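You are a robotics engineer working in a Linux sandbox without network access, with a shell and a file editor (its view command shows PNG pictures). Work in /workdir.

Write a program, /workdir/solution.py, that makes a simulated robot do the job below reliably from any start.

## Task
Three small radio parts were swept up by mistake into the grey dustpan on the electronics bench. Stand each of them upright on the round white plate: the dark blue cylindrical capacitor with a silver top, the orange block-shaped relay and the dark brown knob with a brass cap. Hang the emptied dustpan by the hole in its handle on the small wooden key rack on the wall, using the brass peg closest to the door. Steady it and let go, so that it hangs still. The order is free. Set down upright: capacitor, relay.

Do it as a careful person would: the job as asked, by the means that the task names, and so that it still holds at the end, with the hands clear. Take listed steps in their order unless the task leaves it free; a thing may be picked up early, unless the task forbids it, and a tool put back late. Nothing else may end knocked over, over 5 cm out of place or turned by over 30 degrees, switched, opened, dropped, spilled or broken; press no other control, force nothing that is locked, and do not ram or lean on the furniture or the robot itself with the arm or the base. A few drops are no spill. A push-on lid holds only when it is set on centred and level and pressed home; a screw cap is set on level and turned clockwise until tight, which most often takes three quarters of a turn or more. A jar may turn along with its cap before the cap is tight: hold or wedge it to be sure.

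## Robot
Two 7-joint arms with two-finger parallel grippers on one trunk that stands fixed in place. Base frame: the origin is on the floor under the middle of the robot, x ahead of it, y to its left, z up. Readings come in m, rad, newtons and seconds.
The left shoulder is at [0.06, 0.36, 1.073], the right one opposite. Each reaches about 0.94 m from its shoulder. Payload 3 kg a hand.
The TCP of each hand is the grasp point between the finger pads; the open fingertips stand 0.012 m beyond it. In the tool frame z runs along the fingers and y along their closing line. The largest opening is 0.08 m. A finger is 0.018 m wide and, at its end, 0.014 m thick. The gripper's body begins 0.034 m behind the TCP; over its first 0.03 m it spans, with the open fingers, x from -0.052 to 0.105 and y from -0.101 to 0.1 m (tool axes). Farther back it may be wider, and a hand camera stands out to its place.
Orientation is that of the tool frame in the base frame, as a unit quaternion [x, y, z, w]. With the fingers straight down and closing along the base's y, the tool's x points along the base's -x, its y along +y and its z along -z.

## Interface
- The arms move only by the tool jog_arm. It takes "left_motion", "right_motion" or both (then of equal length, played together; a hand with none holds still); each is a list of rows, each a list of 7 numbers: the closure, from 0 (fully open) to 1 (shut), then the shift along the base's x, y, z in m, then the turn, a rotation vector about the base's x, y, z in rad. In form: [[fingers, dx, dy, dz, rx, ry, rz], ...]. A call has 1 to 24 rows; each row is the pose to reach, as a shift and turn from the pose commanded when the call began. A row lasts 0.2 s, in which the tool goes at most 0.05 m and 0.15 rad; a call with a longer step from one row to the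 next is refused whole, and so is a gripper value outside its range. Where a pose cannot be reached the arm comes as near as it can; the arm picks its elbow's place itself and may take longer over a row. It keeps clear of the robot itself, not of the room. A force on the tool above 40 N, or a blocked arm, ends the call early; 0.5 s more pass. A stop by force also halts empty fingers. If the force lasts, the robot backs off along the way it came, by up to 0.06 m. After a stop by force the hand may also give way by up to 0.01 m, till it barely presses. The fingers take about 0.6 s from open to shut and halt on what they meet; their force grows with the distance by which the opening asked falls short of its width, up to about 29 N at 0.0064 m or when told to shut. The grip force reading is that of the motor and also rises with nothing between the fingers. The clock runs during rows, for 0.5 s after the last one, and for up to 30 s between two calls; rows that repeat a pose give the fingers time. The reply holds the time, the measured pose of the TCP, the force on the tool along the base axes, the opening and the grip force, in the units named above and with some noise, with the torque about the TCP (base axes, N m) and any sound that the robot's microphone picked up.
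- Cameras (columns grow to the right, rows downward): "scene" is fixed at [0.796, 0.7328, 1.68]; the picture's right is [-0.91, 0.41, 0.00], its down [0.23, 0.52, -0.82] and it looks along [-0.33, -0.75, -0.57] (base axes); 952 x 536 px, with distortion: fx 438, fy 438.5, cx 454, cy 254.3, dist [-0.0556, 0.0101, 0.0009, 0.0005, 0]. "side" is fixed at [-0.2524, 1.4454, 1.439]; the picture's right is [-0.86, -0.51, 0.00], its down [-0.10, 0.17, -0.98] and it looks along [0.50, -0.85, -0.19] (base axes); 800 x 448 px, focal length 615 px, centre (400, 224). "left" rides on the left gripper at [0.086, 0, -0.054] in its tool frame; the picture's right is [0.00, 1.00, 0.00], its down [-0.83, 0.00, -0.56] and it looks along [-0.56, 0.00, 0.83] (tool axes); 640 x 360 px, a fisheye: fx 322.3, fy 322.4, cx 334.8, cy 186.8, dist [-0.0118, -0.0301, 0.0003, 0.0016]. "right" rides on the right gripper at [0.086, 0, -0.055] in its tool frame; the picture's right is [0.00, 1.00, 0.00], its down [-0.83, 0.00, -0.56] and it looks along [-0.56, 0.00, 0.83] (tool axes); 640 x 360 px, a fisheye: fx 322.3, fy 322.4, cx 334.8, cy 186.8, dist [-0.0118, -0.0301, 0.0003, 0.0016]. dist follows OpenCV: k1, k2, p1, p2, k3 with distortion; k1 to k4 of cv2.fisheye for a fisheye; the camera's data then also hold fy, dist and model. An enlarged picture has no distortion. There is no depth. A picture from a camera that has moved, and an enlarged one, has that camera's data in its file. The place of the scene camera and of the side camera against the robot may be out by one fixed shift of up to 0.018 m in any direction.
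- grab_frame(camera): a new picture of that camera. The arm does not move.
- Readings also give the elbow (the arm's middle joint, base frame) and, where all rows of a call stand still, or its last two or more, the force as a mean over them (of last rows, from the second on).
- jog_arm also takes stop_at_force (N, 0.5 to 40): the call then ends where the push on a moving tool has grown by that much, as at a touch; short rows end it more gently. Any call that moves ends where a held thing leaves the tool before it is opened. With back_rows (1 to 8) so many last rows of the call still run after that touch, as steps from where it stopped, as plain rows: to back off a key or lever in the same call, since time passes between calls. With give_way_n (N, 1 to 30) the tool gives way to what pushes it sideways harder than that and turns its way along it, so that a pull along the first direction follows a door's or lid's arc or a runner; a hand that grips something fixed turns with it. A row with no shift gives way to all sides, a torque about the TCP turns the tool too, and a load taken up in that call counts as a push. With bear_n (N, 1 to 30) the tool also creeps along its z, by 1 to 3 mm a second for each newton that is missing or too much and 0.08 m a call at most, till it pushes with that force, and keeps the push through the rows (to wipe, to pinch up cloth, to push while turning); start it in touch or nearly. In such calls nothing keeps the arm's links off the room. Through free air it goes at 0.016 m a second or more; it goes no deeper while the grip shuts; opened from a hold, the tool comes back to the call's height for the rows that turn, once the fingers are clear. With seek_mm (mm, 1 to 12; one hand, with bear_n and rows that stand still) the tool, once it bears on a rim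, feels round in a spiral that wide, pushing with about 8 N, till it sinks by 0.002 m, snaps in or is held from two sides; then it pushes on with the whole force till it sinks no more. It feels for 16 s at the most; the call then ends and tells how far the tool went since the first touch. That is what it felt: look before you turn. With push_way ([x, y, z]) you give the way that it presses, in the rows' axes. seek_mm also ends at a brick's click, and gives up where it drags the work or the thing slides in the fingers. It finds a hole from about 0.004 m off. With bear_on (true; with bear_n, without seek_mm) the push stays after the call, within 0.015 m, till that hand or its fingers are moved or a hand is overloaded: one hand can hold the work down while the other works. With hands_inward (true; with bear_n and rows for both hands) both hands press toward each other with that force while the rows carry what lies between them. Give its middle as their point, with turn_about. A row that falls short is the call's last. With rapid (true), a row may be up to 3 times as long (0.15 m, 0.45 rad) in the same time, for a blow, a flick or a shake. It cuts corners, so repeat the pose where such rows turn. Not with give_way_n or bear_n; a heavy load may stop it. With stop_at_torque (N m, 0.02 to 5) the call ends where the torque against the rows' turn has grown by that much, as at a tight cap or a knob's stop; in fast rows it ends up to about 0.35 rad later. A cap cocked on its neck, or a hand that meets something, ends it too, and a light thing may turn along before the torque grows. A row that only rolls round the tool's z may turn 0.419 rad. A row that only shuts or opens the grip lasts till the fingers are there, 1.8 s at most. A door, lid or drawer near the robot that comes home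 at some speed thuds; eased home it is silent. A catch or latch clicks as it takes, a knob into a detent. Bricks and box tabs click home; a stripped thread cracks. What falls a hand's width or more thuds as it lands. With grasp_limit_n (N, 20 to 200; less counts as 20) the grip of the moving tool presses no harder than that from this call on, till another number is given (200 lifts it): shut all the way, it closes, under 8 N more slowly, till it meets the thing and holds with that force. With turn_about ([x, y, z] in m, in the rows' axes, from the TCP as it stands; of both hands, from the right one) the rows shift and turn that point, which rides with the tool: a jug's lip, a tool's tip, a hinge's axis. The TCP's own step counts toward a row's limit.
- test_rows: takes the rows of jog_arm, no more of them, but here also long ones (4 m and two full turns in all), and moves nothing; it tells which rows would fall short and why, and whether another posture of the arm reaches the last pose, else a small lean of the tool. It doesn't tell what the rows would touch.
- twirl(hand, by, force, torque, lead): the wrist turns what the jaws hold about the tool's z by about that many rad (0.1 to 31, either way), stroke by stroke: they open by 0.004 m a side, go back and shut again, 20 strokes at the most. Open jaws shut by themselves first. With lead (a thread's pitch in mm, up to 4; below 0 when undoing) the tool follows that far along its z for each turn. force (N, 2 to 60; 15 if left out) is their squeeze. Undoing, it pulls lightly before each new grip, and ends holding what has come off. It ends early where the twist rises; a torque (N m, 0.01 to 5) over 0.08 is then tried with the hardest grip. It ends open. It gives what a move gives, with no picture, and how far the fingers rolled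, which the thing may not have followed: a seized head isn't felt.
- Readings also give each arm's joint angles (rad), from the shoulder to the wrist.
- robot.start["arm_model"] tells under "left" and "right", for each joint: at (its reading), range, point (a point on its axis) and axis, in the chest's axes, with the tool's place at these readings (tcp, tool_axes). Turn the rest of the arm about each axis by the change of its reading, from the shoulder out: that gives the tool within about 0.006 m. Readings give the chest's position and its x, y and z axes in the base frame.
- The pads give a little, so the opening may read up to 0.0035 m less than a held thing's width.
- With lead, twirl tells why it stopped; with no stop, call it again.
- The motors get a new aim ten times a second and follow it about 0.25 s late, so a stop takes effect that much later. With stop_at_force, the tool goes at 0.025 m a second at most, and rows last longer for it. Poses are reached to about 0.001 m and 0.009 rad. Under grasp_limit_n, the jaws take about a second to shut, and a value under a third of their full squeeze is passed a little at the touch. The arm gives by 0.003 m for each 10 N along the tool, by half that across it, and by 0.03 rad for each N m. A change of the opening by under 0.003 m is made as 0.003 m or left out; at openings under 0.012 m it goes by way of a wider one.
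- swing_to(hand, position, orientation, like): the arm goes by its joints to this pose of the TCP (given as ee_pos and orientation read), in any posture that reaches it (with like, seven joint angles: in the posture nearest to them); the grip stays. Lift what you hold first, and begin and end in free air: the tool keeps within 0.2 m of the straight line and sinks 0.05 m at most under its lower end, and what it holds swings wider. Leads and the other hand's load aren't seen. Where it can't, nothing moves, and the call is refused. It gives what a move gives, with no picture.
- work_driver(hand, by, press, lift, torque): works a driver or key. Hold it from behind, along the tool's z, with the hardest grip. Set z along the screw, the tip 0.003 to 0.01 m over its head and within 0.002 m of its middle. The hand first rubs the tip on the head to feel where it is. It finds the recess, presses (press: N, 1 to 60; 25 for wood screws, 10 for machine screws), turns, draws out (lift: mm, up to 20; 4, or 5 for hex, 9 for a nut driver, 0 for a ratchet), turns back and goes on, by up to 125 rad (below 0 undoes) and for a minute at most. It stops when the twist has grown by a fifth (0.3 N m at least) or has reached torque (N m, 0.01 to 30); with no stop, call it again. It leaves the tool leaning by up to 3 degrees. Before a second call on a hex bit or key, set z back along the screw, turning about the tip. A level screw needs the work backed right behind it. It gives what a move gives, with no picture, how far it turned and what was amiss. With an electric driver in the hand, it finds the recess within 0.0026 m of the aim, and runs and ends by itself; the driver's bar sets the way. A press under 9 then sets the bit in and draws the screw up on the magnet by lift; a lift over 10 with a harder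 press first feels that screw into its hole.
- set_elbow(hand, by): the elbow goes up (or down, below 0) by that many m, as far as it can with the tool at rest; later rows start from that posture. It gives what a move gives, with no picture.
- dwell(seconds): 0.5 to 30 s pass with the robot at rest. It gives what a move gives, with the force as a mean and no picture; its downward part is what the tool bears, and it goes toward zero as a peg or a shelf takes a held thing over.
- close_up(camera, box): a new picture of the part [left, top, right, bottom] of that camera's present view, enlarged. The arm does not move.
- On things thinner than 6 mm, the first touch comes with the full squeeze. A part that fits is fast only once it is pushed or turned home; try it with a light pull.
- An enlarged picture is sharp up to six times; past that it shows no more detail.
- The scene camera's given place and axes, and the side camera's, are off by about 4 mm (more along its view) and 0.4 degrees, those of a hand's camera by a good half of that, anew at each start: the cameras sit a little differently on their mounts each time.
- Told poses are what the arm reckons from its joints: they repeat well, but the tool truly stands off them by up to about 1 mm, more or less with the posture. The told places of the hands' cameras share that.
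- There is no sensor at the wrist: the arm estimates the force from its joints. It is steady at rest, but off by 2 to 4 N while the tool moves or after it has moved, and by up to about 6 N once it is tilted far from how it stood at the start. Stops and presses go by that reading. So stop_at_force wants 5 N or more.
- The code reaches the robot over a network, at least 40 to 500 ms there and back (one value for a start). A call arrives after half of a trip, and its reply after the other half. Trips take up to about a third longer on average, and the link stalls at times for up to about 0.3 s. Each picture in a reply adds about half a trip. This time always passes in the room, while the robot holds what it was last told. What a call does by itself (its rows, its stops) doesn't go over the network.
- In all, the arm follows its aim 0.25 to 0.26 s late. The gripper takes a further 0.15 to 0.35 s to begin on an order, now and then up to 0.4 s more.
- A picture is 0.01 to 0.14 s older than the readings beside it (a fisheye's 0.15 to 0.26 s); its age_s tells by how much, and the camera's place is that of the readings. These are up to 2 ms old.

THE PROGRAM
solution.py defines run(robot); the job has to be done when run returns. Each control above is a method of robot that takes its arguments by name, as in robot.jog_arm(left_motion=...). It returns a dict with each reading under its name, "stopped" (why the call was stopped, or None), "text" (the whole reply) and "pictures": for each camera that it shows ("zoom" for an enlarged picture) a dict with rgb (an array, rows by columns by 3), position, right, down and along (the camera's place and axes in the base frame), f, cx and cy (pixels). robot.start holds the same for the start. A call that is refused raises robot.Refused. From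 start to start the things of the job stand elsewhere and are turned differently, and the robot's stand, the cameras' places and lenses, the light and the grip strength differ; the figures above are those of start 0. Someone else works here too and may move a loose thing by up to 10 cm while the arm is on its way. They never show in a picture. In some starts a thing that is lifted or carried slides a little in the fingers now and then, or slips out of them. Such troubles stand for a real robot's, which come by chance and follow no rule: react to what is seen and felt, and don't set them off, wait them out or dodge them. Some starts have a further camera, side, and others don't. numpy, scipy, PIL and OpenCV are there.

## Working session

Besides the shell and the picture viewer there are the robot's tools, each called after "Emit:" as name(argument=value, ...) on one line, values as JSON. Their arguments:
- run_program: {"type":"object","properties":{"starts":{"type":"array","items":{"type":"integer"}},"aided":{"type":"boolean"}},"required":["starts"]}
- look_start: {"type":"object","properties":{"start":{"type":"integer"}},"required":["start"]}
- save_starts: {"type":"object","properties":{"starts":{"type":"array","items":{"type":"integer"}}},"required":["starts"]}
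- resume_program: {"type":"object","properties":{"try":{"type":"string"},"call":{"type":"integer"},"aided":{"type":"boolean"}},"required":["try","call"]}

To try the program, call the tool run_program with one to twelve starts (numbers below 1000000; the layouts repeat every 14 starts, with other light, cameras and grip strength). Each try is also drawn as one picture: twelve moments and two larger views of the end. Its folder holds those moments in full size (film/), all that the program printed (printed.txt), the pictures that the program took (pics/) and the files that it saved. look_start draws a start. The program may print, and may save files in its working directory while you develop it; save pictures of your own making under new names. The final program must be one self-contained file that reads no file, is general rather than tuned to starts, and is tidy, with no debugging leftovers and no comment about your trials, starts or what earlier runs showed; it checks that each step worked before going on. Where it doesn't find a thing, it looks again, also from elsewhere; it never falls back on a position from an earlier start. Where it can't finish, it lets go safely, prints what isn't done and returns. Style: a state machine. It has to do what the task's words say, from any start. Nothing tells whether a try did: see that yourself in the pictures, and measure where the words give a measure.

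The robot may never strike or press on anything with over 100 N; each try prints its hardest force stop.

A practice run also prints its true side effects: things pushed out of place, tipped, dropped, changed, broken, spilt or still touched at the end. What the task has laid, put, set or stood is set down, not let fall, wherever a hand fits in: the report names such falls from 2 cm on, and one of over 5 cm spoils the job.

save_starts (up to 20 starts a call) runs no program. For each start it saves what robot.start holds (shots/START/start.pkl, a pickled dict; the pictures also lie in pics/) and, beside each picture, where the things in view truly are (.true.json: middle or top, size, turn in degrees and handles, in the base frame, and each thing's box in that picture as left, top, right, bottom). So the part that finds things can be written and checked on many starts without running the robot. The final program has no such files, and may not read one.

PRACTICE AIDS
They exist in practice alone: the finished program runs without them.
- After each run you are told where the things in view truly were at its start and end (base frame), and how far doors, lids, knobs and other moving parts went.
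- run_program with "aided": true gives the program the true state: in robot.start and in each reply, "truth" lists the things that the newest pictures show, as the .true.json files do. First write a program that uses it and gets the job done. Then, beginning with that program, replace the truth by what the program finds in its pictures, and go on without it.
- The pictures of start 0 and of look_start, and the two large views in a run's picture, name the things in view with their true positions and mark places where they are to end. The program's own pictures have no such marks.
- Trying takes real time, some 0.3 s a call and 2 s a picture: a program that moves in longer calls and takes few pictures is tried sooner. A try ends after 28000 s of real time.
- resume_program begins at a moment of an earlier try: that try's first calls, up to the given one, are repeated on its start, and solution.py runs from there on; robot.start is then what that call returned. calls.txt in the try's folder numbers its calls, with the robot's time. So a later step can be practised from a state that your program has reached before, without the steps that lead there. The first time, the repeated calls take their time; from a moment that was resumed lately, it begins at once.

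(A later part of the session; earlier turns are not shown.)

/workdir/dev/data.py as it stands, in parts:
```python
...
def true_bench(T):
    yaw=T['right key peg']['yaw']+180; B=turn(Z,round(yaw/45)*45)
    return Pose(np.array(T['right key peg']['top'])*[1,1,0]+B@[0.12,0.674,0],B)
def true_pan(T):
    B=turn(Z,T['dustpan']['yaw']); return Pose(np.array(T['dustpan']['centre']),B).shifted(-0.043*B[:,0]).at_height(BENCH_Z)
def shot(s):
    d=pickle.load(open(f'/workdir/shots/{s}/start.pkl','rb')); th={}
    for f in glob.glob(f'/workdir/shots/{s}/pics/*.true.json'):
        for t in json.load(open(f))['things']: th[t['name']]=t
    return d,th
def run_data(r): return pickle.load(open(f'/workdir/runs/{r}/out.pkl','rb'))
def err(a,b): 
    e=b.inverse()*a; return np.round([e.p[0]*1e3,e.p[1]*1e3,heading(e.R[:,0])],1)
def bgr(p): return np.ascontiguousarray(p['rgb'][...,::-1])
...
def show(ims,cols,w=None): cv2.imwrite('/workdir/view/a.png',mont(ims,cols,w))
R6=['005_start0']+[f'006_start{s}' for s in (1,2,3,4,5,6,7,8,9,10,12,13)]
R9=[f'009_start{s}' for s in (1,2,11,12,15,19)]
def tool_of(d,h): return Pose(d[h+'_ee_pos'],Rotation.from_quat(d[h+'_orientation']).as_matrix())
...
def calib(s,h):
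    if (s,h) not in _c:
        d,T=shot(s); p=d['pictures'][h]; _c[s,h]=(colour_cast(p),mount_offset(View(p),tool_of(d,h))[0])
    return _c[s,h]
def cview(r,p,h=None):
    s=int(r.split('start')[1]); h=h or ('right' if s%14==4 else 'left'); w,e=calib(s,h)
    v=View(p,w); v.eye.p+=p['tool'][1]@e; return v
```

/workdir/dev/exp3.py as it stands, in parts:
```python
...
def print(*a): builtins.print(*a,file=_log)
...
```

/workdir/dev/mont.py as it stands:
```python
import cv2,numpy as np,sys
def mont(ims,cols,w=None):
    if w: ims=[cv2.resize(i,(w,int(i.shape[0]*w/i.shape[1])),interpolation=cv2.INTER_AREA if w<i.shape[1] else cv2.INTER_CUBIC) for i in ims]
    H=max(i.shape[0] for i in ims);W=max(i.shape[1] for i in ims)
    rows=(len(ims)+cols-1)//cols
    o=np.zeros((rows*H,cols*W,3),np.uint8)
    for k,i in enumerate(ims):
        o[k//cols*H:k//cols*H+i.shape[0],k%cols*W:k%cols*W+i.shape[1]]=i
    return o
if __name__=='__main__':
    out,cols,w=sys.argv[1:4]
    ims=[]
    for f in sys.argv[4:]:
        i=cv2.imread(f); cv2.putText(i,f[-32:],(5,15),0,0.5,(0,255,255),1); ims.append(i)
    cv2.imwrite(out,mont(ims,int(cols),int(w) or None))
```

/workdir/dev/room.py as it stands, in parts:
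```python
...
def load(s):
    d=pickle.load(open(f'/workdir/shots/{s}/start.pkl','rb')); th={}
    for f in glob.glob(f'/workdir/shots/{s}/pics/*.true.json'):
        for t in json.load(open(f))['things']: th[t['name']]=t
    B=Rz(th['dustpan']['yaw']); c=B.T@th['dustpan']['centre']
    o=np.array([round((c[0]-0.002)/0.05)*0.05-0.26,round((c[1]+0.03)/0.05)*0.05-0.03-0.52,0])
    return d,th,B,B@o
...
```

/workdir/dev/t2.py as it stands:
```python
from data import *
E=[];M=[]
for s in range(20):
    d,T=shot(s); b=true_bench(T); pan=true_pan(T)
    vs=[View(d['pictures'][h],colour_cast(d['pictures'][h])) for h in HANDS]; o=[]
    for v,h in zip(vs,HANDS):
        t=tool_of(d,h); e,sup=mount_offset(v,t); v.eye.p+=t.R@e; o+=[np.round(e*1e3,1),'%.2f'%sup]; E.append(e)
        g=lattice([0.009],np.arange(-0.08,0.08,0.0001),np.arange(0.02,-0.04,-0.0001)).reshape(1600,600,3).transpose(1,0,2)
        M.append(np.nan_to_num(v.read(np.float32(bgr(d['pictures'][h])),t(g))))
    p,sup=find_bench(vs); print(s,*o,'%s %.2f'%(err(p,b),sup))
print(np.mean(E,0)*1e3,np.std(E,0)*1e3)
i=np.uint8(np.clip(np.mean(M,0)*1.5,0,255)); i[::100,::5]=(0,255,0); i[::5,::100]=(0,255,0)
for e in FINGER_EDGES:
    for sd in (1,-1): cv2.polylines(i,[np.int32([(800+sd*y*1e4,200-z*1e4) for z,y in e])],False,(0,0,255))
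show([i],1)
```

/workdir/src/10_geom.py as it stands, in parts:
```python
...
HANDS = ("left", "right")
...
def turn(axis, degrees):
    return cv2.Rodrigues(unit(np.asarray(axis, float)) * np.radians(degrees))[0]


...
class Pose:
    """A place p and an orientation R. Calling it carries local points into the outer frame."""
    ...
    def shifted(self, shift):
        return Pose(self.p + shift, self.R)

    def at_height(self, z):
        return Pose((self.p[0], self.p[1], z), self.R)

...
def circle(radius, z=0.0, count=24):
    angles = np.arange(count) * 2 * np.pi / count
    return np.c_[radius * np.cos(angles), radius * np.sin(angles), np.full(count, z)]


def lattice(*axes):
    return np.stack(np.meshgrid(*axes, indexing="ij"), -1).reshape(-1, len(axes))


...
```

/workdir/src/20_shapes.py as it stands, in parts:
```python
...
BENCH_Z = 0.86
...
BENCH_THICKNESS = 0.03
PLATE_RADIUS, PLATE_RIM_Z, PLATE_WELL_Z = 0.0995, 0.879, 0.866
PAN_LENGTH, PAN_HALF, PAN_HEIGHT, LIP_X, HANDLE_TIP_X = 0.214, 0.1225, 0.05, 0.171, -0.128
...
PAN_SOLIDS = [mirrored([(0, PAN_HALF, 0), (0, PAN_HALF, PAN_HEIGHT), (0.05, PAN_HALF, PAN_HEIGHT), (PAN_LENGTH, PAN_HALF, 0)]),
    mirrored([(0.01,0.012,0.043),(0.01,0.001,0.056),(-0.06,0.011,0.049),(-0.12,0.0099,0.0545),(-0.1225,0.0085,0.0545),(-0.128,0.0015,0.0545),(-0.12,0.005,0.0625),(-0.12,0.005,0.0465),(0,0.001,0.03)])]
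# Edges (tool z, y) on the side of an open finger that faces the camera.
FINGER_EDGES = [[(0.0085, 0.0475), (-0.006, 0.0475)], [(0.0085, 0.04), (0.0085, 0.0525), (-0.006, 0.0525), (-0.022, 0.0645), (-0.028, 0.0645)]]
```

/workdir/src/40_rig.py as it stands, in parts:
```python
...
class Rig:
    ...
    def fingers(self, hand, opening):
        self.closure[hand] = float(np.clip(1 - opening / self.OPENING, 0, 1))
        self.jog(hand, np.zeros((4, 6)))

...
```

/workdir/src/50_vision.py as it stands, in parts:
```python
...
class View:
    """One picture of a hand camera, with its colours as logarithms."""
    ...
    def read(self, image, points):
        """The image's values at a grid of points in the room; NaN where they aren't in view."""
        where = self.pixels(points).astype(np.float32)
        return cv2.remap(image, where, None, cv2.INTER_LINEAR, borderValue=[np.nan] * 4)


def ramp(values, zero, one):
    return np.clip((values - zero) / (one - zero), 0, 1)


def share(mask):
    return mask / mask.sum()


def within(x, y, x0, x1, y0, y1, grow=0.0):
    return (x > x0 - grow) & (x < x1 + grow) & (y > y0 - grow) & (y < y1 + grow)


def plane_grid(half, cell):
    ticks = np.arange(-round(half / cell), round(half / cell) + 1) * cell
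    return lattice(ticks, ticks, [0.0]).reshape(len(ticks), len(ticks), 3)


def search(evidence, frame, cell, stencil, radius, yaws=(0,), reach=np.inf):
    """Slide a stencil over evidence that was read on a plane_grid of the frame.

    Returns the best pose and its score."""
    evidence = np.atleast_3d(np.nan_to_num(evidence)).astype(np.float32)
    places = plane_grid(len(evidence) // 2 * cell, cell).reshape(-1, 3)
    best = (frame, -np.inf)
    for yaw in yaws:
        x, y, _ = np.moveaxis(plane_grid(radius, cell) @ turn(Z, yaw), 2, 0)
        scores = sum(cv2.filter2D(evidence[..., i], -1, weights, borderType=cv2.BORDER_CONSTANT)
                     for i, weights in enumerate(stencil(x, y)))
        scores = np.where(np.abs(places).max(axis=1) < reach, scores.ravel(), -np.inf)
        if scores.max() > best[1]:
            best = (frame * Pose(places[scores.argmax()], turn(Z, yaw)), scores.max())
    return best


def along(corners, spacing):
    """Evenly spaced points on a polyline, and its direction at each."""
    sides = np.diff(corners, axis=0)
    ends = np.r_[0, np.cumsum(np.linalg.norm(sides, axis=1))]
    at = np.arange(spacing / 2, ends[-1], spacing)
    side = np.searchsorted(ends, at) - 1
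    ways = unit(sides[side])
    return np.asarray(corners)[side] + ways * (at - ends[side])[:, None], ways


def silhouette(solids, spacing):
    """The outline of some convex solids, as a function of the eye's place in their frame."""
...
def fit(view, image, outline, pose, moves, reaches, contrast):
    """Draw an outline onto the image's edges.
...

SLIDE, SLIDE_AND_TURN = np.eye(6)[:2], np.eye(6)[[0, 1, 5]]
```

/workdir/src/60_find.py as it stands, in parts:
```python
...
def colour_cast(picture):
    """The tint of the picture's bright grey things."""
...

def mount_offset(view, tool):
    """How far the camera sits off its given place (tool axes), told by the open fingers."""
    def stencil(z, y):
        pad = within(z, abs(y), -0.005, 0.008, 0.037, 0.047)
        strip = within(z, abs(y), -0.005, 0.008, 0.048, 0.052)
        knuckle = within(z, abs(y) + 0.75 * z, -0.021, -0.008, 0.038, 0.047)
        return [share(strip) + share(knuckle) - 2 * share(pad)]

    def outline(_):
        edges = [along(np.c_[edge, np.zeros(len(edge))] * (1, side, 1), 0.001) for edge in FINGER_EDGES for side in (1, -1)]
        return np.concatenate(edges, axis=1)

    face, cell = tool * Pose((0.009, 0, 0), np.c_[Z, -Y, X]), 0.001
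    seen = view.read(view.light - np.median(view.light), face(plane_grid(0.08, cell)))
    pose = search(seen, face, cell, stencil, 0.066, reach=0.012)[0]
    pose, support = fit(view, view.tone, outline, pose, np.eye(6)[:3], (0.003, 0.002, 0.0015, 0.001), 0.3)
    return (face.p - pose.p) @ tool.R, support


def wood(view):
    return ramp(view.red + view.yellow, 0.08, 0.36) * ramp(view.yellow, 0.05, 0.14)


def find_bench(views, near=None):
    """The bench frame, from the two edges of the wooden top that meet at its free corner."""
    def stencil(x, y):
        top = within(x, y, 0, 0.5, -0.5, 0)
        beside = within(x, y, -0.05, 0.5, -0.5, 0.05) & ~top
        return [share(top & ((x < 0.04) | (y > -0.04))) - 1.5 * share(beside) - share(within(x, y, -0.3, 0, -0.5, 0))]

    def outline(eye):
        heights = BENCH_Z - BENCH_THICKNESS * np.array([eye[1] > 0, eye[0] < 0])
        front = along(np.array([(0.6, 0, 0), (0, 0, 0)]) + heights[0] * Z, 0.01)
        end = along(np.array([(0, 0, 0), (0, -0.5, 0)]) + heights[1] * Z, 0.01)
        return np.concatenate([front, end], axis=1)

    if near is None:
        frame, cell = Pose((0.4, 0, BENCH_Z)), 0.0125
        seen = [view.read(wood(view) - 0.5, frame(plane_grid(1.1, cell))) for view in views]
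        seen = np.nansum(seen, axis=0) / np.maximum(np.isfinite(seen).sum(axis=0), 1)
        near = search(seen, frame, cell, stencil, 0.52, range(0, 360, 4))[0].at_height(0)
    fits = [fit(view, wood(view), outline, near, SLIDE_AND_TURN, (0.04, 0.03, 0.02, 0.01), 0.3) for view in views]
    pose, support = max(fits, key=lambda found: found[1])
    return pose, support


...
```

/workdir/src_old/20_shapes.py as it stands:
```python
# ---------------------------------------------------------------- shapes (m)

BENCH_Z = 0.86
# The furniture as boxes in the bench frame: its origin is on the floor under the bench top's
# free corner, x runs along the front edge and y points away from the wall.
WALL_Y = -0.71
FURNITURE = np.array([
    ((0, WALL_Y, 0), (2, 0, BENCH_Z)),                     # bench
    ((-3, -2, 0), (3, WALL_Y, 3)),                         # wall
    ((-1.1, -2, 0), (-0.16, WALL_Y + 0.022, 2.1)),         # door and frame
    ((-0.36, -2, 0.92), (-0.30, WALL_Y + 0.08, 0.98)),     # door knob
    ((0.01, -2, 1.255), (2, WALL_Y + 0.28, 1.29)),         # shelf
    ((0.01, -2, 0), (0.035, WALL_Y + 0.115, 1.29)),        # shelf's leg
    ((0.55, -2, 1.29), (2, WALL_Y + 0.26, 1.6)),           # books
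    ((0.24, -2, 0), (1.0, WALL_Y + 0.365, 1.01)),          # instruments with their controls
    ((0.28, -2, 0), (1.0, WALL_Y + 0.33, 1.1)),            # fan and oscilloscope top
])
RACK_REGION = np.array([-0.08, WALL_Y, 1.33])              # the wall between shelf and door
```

View /workdir/view/a.png

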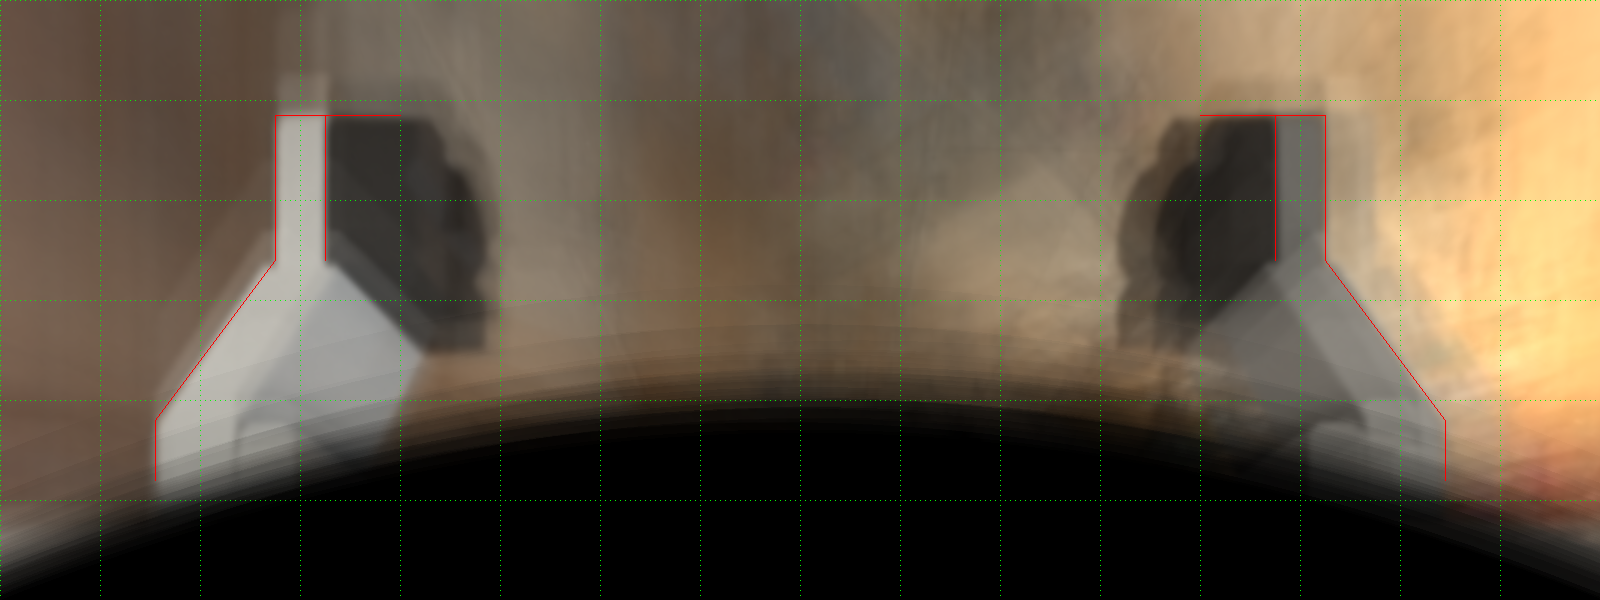

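```bash
cd /workdir; python - <<'E'
s=open('src/60_find.py').read()
a=s.index('def mount_offset'); b=s.index('def wood')
s=s[:a]+'''def mount_offset(view, tool):
    """How far the camera sits off its given place (tool axes), told by the open fingers."""
    edges = np.concatenate([along(np.multiply(edge, (1, side, 1)), 0.001)
                            for edge in FINGER_EDGES for side in (1, -1)], axis=1)
    across = np.arange(-3, 4) * 0.002
    guesses = [tool.shifted(view.eye.R @ shift) for shift in lattice(across, across, (-0.005, 0, 0.005))]
    pose, support = best_fit(view, view.tone, lambda eye: edges, guesses, np.eye(6)[:3], (0.002, 0.0015, 0.001), 0.25)
    return (tool.p - pose.p) @ tool.R, support


'''+s[b:]
s=s.replace('''        seen = [view.read(wood(view) - 0.5, frame(plane_grid(1.1, cell))) for view in views]
        seen = np.nansum(seen, axis=0) / np.maximum(np.isfinite(seen).sum(axis=0), 1)
''','''        seen = np.fmin.reduce([view.read(wood(view), frame(plane_grid(1.1, cell))) for view in views])
''').replace("- 1.5 * share(beside) -","- share(beside) -")
open('src/60_find.py','w').write(s)
s=open('src/50_vision.py').read()
s=s.replace('''SLIDE, SLIDE_AND''','''def best_fit(view, image, outline, guesses, moves, reaches, contrast):
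    return max((fit(view, image, outline, guess, moves, reaches, contrast) for guess in guesses),
               key=lambda found: found[1])


SLIDE, SLIDE_AND''')
open('src/50_vision.py','w').write(s)
s=open('src/20_shapes.py').read()
s=s[:s.index('# Edges (tool z')]+'''# Edges on the side of an open finger that faces the camera, in the tool frame.
FINGER_EDGES = [[(0.009, 0.0474, 0.0085), (0.009, 0.0474, -0.006), (0.009, 0.0378, -0.0152)],
                [(0.009, 0.04, 0.0085), (0.009, 0.0524, 0.0085), (0.009, 0.0524, -0.0058), (0.009, 0.0645, -0.0215)]]
'''
open('src/20_shapes.py','w').write(s)
s=open('dev/t2.py').read()
s=s.replace('for z,y in e','for _,y,z in e')
open('dev/t2.py','w').write(s)
E
time python dev/t2.py
```

```text
0 [-0.8  1.1 -0.4] 0.87 [-2.4  0.2  3.9] 0.87 [-12.3  -4.1  -0.2] 0.98
1 [-0.1 -0.2  0.2] 0.89 [-0.8  0.6 -1.2] 0.85 [-7.8 -4.  -0.1] 0.99
2 [-2.1 -1.4 -3.1] 0.88 [-2.1 -0.8  2.5] 0.81 [-8.4 -0.3 -0.1] 0.98
3 [-4.6  0.7  1.8] 0.81 [-2.9 -0.2  3. ] 0.87 [-9.4 -2.1 -0. ] 0.99
4 [-0.2 -1.1 -1.2] 0.84 [-3.4 -0.8  3.2] 0.79 [1076.8 -288.8 -175.7] 0.29
5 [-1.9 -1.6  4.3] 0.86 [-4.   1.9  2.2] 0.81 [-6.8 -1.   0.1] 0.95
6 [ 0.9 -2.4 -1.7] 0.83 [-3.   0.8  1.7] 0.91 [-9.8 -1.4 -0.2] 0.99
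7 [-4.7 -2.9  1.8] 0.88 [-1.8  0.6  0.8] 0.79 [ 329.1 -372.2   92.1] 0.34
8 [ 0.2 -2.6 -1.7] 0.88 [-3.3  2.5  3.8] 0.85 [-13.4   2.1  -0. ] 0.99
9 [-1.  -1.2  1.6] 0.87 [-4.8 -0.3  5.3] 0.81 [-10.4  -2.9  -0.1] 0.99
10 [-3.7  0.   2.1] 0.83 [-3.2  0.2  1.9] 0.73 [  382.8 -1351.9   119.8] 0.55
11 [-5.5 -1.9  3.6] 0.84 [-2.9  1.3  1.7] 0.85 [ 360.2 -371.4   97.8] 0.31
12 [-4.4 -0.9  6.6] 0.80 [-2.9  0.9  9. ] 0.70 [-3.6  0.8 -0.1] 0.99
13 [-2.  -1.7 -2.5] 0.81 [ 0.3 -2.1 -2.6] 0.85 [-11.8  -1.9   0. ] 1.00
14 [ 0.2 -3.5 -3. ] 0.88 [-2.2  0.4  1.4] 0.84 [-7.5 -3.7  0. ] 0.97
15 [-4.3 -2.1  0.3] 0.87 [-0.7 -0.5  2.9] 0.82 [-10.5  -5.4   0.1] 0.99
16 [-3.9 -0.5  2.6] 0.86 [-2.9 -0.9  2.1] 0.85 [-8.  -1.6  0. ] 0.99
17 [-7.6 -0.8  3.1] 0.85 [-3.6 -0.4 -2.1] 0.87 [-9.4  0.3  0.4] 0.98
18 [-3.4 -2.5  3.1] 0.87 [ 1.8  0.  -1. ] 0.70 [-4.7 -2.1 -0.1] 0.98
19 [-4.4 -2.4  4. ] 0.90 [-7.4  0.6  3.9] 0.80 [-8.4 -0.7 -0.2] 0.97
[-2.637 -0.593  1.596] [2.054 1.359 2.661]
real	0m32.370s
user	0m31.125s
sys	0m1.660s
```

```bash
cd /workdir; cat > dev/t3.py <<'E'
from data import *
ims=[]
for s in (4,7,10,11):
    d,T=shot(s)
    vs=[View(d['pictures'][h],colour_cast(d['pictures'][h])) for h in HANDS]
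    frame, cell = Pose((0.4, 0, BENCH_Z)), 0.005
    for v in vs:
        ims.append(np.uint8(np.nan_to_num(v.read(np.float32(bgr(d['pictures'][HANDS[vs.index(v)]])),frame(plane_grid(1.1,cell))))))
        w=v.read(wood(v),frame(plane_grid(1.1,cell))); i=np.uint8(np.dstack([np.nan_to_num(w)*255]*3)); i[np.isnan(w)]=(90,0,0); ims.append(i)
show(ims,8,240)
E
python dev/t3.py
```

```text
(no output)
```

View /workdir/view/a.png

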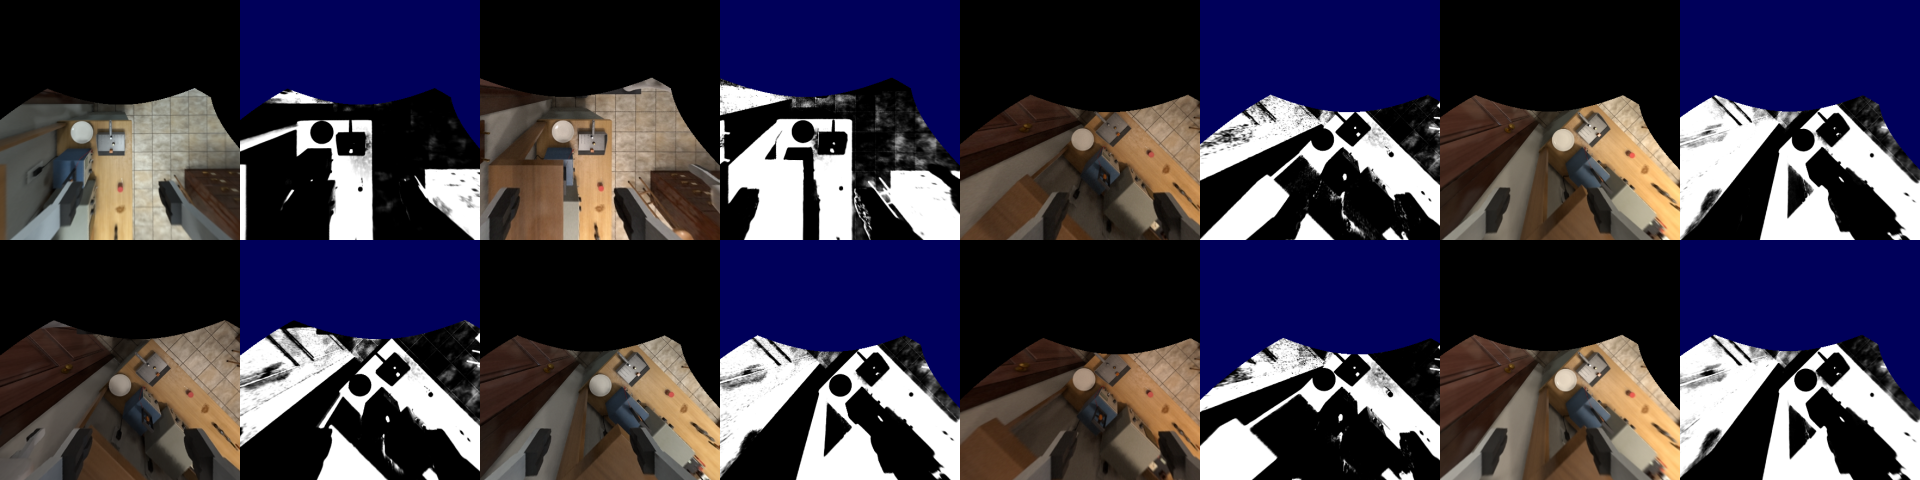

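```bash
cd /workdir; python - <<'E'
s=open('src/50_vision.py').read()
a=s.index('def search'); b=s.index('def along')
s=s[:a]+'''def search(evidence, frame, cell, stencil, radius, yaws=(0,)):
    """Slide a stencil over evidence that was read on a plane_grid of the frame.

    Returns the best pose for each yaw, the best of them first."""
    evidence = np.atleast_3d(np.nan_to_num(evidence)).astype(np.float32)
    places = plane_grid(len(evidence) // 2 * cell, cell).reshape(-1, 3)
    found = []
    for yaw in yaws:
        x, y, _ = np.moveaxis(plane_grid(radius, cell) @ turn(Z, yaw), 2, 0)
        scores = sum(cv2.filter2D(evidence[..., i], -1, weights, borderType=cv2.BORDER_CONSTANT)
                     for i, weights in enumerate(stencil(x, y)))
        found.append((scores.max(), frame * Pose(places[scores.argmax()], turn(Z, yaw))))
    return [pose for _, pose in sorted(found, key=lambda entry: -entry[0])]


'''+s[b:]
open('src/50_vision.py','w').write(s)
s=open('src/60_find.py').read()
a=s.index('def find_bench')
s=s[:a]+'''def find_bench(views):
    """The bench frame, from the two edges of the wooden top that meet at its free corner."""
    def stencil(x, y):
        top = within(x, y, 0, 0.8, -0.5, 0)
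        rim = top & ((x < 0.04) | (y > -0.04))
        beside = within(x, y, -0.05, 0.8, -0.5, 0.05) & ~top
        return [share(rim) - share(beside) - share(within(x, y, -0.3, 0, -0.4, 0))]

    def outline(eye):
        heights = BENCH_Z - BENCH_THICKNESS * np.array([eye[1] > 0, eye[0] < 0])
        front = along(np.array([(0.7, 0, 0), (0, 0, 0)]) + heights[0] * Z, 0.01)
        end = along(np.array([(0, 0, 0), (0, -0.5, 0)]) + heights[1] * Z, 0.01)
        return np.concatenate([front, end], axis=1)

    frame, cell = Pose((0.4, 0, BENCH_Z)), 0.0125
    pale = [wood(view) * ramp(view.yellow - view.red, -0.08, 0) for view in views]
    seen = np.fmin.reduce([view.read(image, frame(plane_grid(1.1, cell))) for view, image in zip(views, pale)])
    guesses = [pose.at_height(0) for pose in search(seen, frame, cell, stencil, 0.82, range(0, 360, 4))[:12]]
    pose, support = max((best_fit(view, image, outline, guesses, SLIDE_AND_TURN, (0.04, 0.03, 0.02, 0.01), 0.3)
                         for view, image in zip(views, pale)), key=lambda found: found[1])
    return pose, support


def find_plate(view, bench):
    def stencil(x, y):
        radius = np.hypot(x, y)
        weights = share(radius < PLATE_RADIUS - 0.005) - share(abs(radius - PLATE_RADIUS - 0.012) < 0.008)
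        return [-weights, weights]

    frame, cell = bench * Pose((0.15, -0.35, PLATE_RIM_Z)), 0.005
    evidence = np.dstack([wood(view) - 0.5, view.light - np.median(view.light)])
    guesses = search(view.read(evidence, frame(plane_grid(0.4, cell))), frame, cell, stencil, 0.125)
    outline = silhouette([circle(PLATE_RADIUS, count=72)], 0.008)
    return best_fit(view, view.light - wood(view), outline, guesses, SLIDE, (0.015, 0.008, 0.006), 0.4)


def find_pan(view, bench):
    def stencil(x, y):
        tray, lip = (within(x, y, x0, x1, -PAN_HALF, PAN_HALF) for x0, x1 in ((0, LIP_X), (LIP_X, PAN_LENGTH)))
        handle = within(x, y, HANDLE_TIP_X, 0, -0.02, 0.02)
        around = within(x, y, 0, PAN_LENGTH, -PAN_HALF, PAN_HALF, 0.035) & ~(tray | lip | handle)
        return [share(around) - share(tray | lip | handle), share(tray & (x > 0.1)) - share(lip)]

    frame, cell = bench * Pose((0.15, -0.25, BENCH_Z + 0.01)), 0.0075
    shade = np.clip(view.light - np.median(view.light), -0.4, 0.4)
    seen = view.read(np.dstack([wood(view) - 0.5, (1 - wood(view)) * shade]), frame(plane_grid(0.45, cell)))
    guesses = [pose.at_height(BENCH_Z) for pose in search(seen, frame, cell, stencil, 0.3, range(0, 360, 5))[:4]]
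    outline = silhouette(PAN_SOLIDS, 0.006)
    return best_fit(view, -wood(view), outline, guesses, SLIDE_AND_TURN, (0.03, 0.02, 0.012, 0.008, 0.006), 0.4)
'''
open('src/60_find.py','w').write(s)
E
cat > dev/t2.py <<'E'
from data import *
o=[]
for s in range(20):
    d,T=shot(s); b=true_bench(T); pan=true_pan(T)
    vs=[View(d['pictures'][h],colour_cast(d['pictures'][h])) for h in HANDS]
    p,sup=find_bench(vs); o.append('%s %.2f'%(err(p,b),sup))
print(*o)
# bias of the finger model, from the knob's and relay's outlines at known places
knob=silhouette([np.r_[circle(.0128,0),circle(.0128,.002)],np.r_[circle(.008,0.002),circle(.008,.0155)]],0.001)
rel=silhouette([lattice((-.0138,.0138),(-.0098,.0098),(-.011,.011))],0.001)
A=[]
for r in R9+R6:
    d=run_data(r);o=[]
    for k in d:
        p=d[k];T=p['truth']
        if k in('survey','survey0'):
            v=cview(r,p); b=true_bench(T); q,s=find_plate(v,b); 
            q,s=fit(v,v.light,silhouette([circle(PLATE_RADIUS, count=72)], 0.008),q,np.eye(6)[:3],(0.006,0.004,0.003),0.3)
            q2,s2=find_pan(v,b); q2,s2=fit(v,v.tone,silhouette(PAN_SOLIDS,0.006),q2,np.eye(6)[[0,1,2,5]],(0.004,0.003,0.003),0.3)
            o+=['plate',np.round((q.p-Pose(T['side plate']['centre']).at_height(0.879).p)@b.R*1e3,1),'pan',np.round((q2.p-true_pan(T).p)@b.R*1e3,1)]
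        if k.startswith('spare knob|up') or k=='spare knob hover':
            v=cview(r,p); t=Pose(T['spare knob']['centre']).at_height(T['spare knob']['foot_top_z'][0])
            q,s=best_fit(v,v.tone,knob,[t.shifted(x) for x in lattice((-.002,0,.002),(-.002,0,.002),[0])],SLIDE,(0.003,0.002,0.001),0.3)
            e=(q.p-t.p)@p['tool'][1]*1e3; o+=[np.round(e[:2],1),'%.2f'%s]; A.append(e)
    print(r,*o)
print(np.median(A,0))
E
time python dev/t2.py
```

```text
[-13.   -1.2  -0.1] 0.99 [-9.6 -4.6 -0.1] 0.99 [-8.9  2.4 -0. ] 0.99 [-10.4   1.2   0.1] 0.99 [-9.4  0.9 -0.1] 1.00 [-10.5   1.    0.1] 0.96 [-12.5   0.6  -0.1] 0.99 [-9.5 -3.4 -0.1] 0.75 [-16.6   3.5   0.1] 0.98 [-11.7   2.7  -0.1] 0.99 [-11.2   3.9  -0.1] 0.96 [-12.5  -0.8   0. ] 0.85 [-3.4  6.2  0. ] 0.98 [-11.5  -1.7   0.1] 1.00 [-9.2 -2.1  0.2] 0.97 [-9.8 -3.4  0.2] 0.99 [-9.2  1.6  0.2] 0.99 [-12.9   2.1   0.4] 0.98 [-9.3  2.9  0. ] 0.98 [-13.1   5.2  -0.1] 0.96
009_start1 plate [0.9 1.2 2.6] pan [-0.7 -0.8 -0.3] [-1.8  0.3] 0.75 [-2.   0.2] 0.93 [-2.2  0.2] 0.94
009_start2 plate [2.6 0.7 3. ] pan [-2.  -0.8 -1.3] [-1.6  0.4] 0.87 [-1.5  0.1] 0.95 [-1.9 -0.6] 0.96
009_start11 plate [-1.1  1.4  3.8] pan [-1.5 -0.  -0.9] [-1.1  0.5] 0.82 [-1.5 -0.2] 0.96 [-2.6 -0. ] 0.93
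009_start12 plate [1.9 0.2 4.7] pan [-0.4 -1.6  1.1] [-2.3 -0.2] 0.69 [-2.2 -0.3] 0.94 [-3.  -0.5] 0.90
009_start15 plate [-1.7 -0.2  4. ] pan [-1.4 -1.8 -4.2] [-2.  -0.6] 0.72 [-2.6 -0.1] 0.94 [-2.2  0.6] 0.91
009_start19 plate [1.8 1.3 2. ] pan [-1.1  0.1  0.3] [-1.6  0.3] 0.81 [-1.9 -0.4] 0.95 [-2.7 -0.2] 0.90
005_start0 plate [2.3 2.1 2.9] pan [ 0.3 -0.1  0.7] [-2.7 -0.2] 0.68
006_start1 plate [1.2 2.2 2.7] pan [-0.6 -0.5 -0.2] [-1.8 -0.1] 0.68
006_start2 plate [1.  1.7 3. ] pan [-0.9 -0.4 -0.7] [-2.2 -0.1] 0.72
006_start3 plate [0.8 2.8 1.5] pan [-0.5  0.5  0.1] [-1.5  0.2] 0.70
006_start4 plate [1.2 1.8 1.7] pan [-0.1  0.6  0. ] [-2.4 -0.1] 0.58
006_start5 plate [3.4 0.7 4.4] pan [ 0.5 -0.6  3. ] [-3.  -0.5] 0.61
006_start6 plate [2.7 2.2 1.1] pan [-1.2 -0.2 -1.6] [-1.2  0.2] 0.70
006_start7 plate [1.5 3.1 2. ] pan [-0.6  0.9  0.2] [-2.   0.6] 0.72
006_start8 plate [3.2 2.2 0.5] pan [0.4 0.7 0.3] [-2.9  0.2] 0.68
006_start9 plate [1.3 3.2 4.6] pan [-0.8 -0.9  0.8] [-1.5 -0.1] 0.68
006_start10 plate [0.6 2.4 1.1] pan [-0.8  1.1 -0.5] [-2.4  1.1] 0.66
006_start12 plate [2.2 1.5 4.9] pan [ 5.  -3.2 -5.4] [-2.2 -0.2] 0.62
006_start13 plate [-0.9  2.6  3. ] pan [ 2.8 -0.8 -5.5] [-2.1 -0.3] 0.71
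[-2.071 -0.099  0.   ]
real	0m22.472s
user	0m22.336s
sys	0m0.300s
```

```bash
cd /workdir; sed -i 's/(0.009, 0\./(0.011, 0./g' src/20_shapes.py; sed -i 's/B@\[0.12,0.674,0\]/B@[0.11,0.674,0]/' dev/data.py
python - <<'E'
s=open('dev/data.py').read()
s=s.replace('''_c={}
''','''_c=pickle.load(open('/tmp/calib.pkl','rb')) if os.path.exists('/tmp/calib.pkl') else {}
''').replace('''tool_of(d,h))[0])
''','''tool_of(d,h))[0]); pickle.dump(_c,open('/tmp/calib.pkl','wb'))
''')
open('dev/data.py','w').write(s)
E
cat > dev/t3.py <<'E'
from data import *
ims=[]
L=[('009_start2','survey1'),('009_start12','survey1'),('009_start11','survey0'),('006_start4','survey'),('006_start2','relay placed'),('006_start12','relay placed')]
for r,k in L:
    p=run_data(r)[k]; v=cview(r,p); b=true_bench(p['truth'])
    g=b(plane_grid(0.25,0.00125)+(0.2,-0.3,0.875)) if 'surv' in k else b(plane_grid(0.1,0.0005))-b.p+p['truth']['side plate']['centre']
    f=lambda a:np.uint8(np.clip(np.nan_to_num(v.read(np.float32(a),g)),0,255))
    ims.append([f(bgr(p))]+[cv2.applyColorMap(f((a+0.2)*255),cv2.COLORMAP_TURBO) for a in (v.red,v.yellow)])
bar=cv2.applyColorMap(np.uint8(np.tile(np.linspace(0,255,401),(12,1))),cv2.COLORMAP_TURBO); bar[:,::40]=0; ims[0][1][:12]=bar
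show([i[j] for j in range(3) for i in ims],6,320)
E
python dev/t3.py
```

```text
(no output)
```

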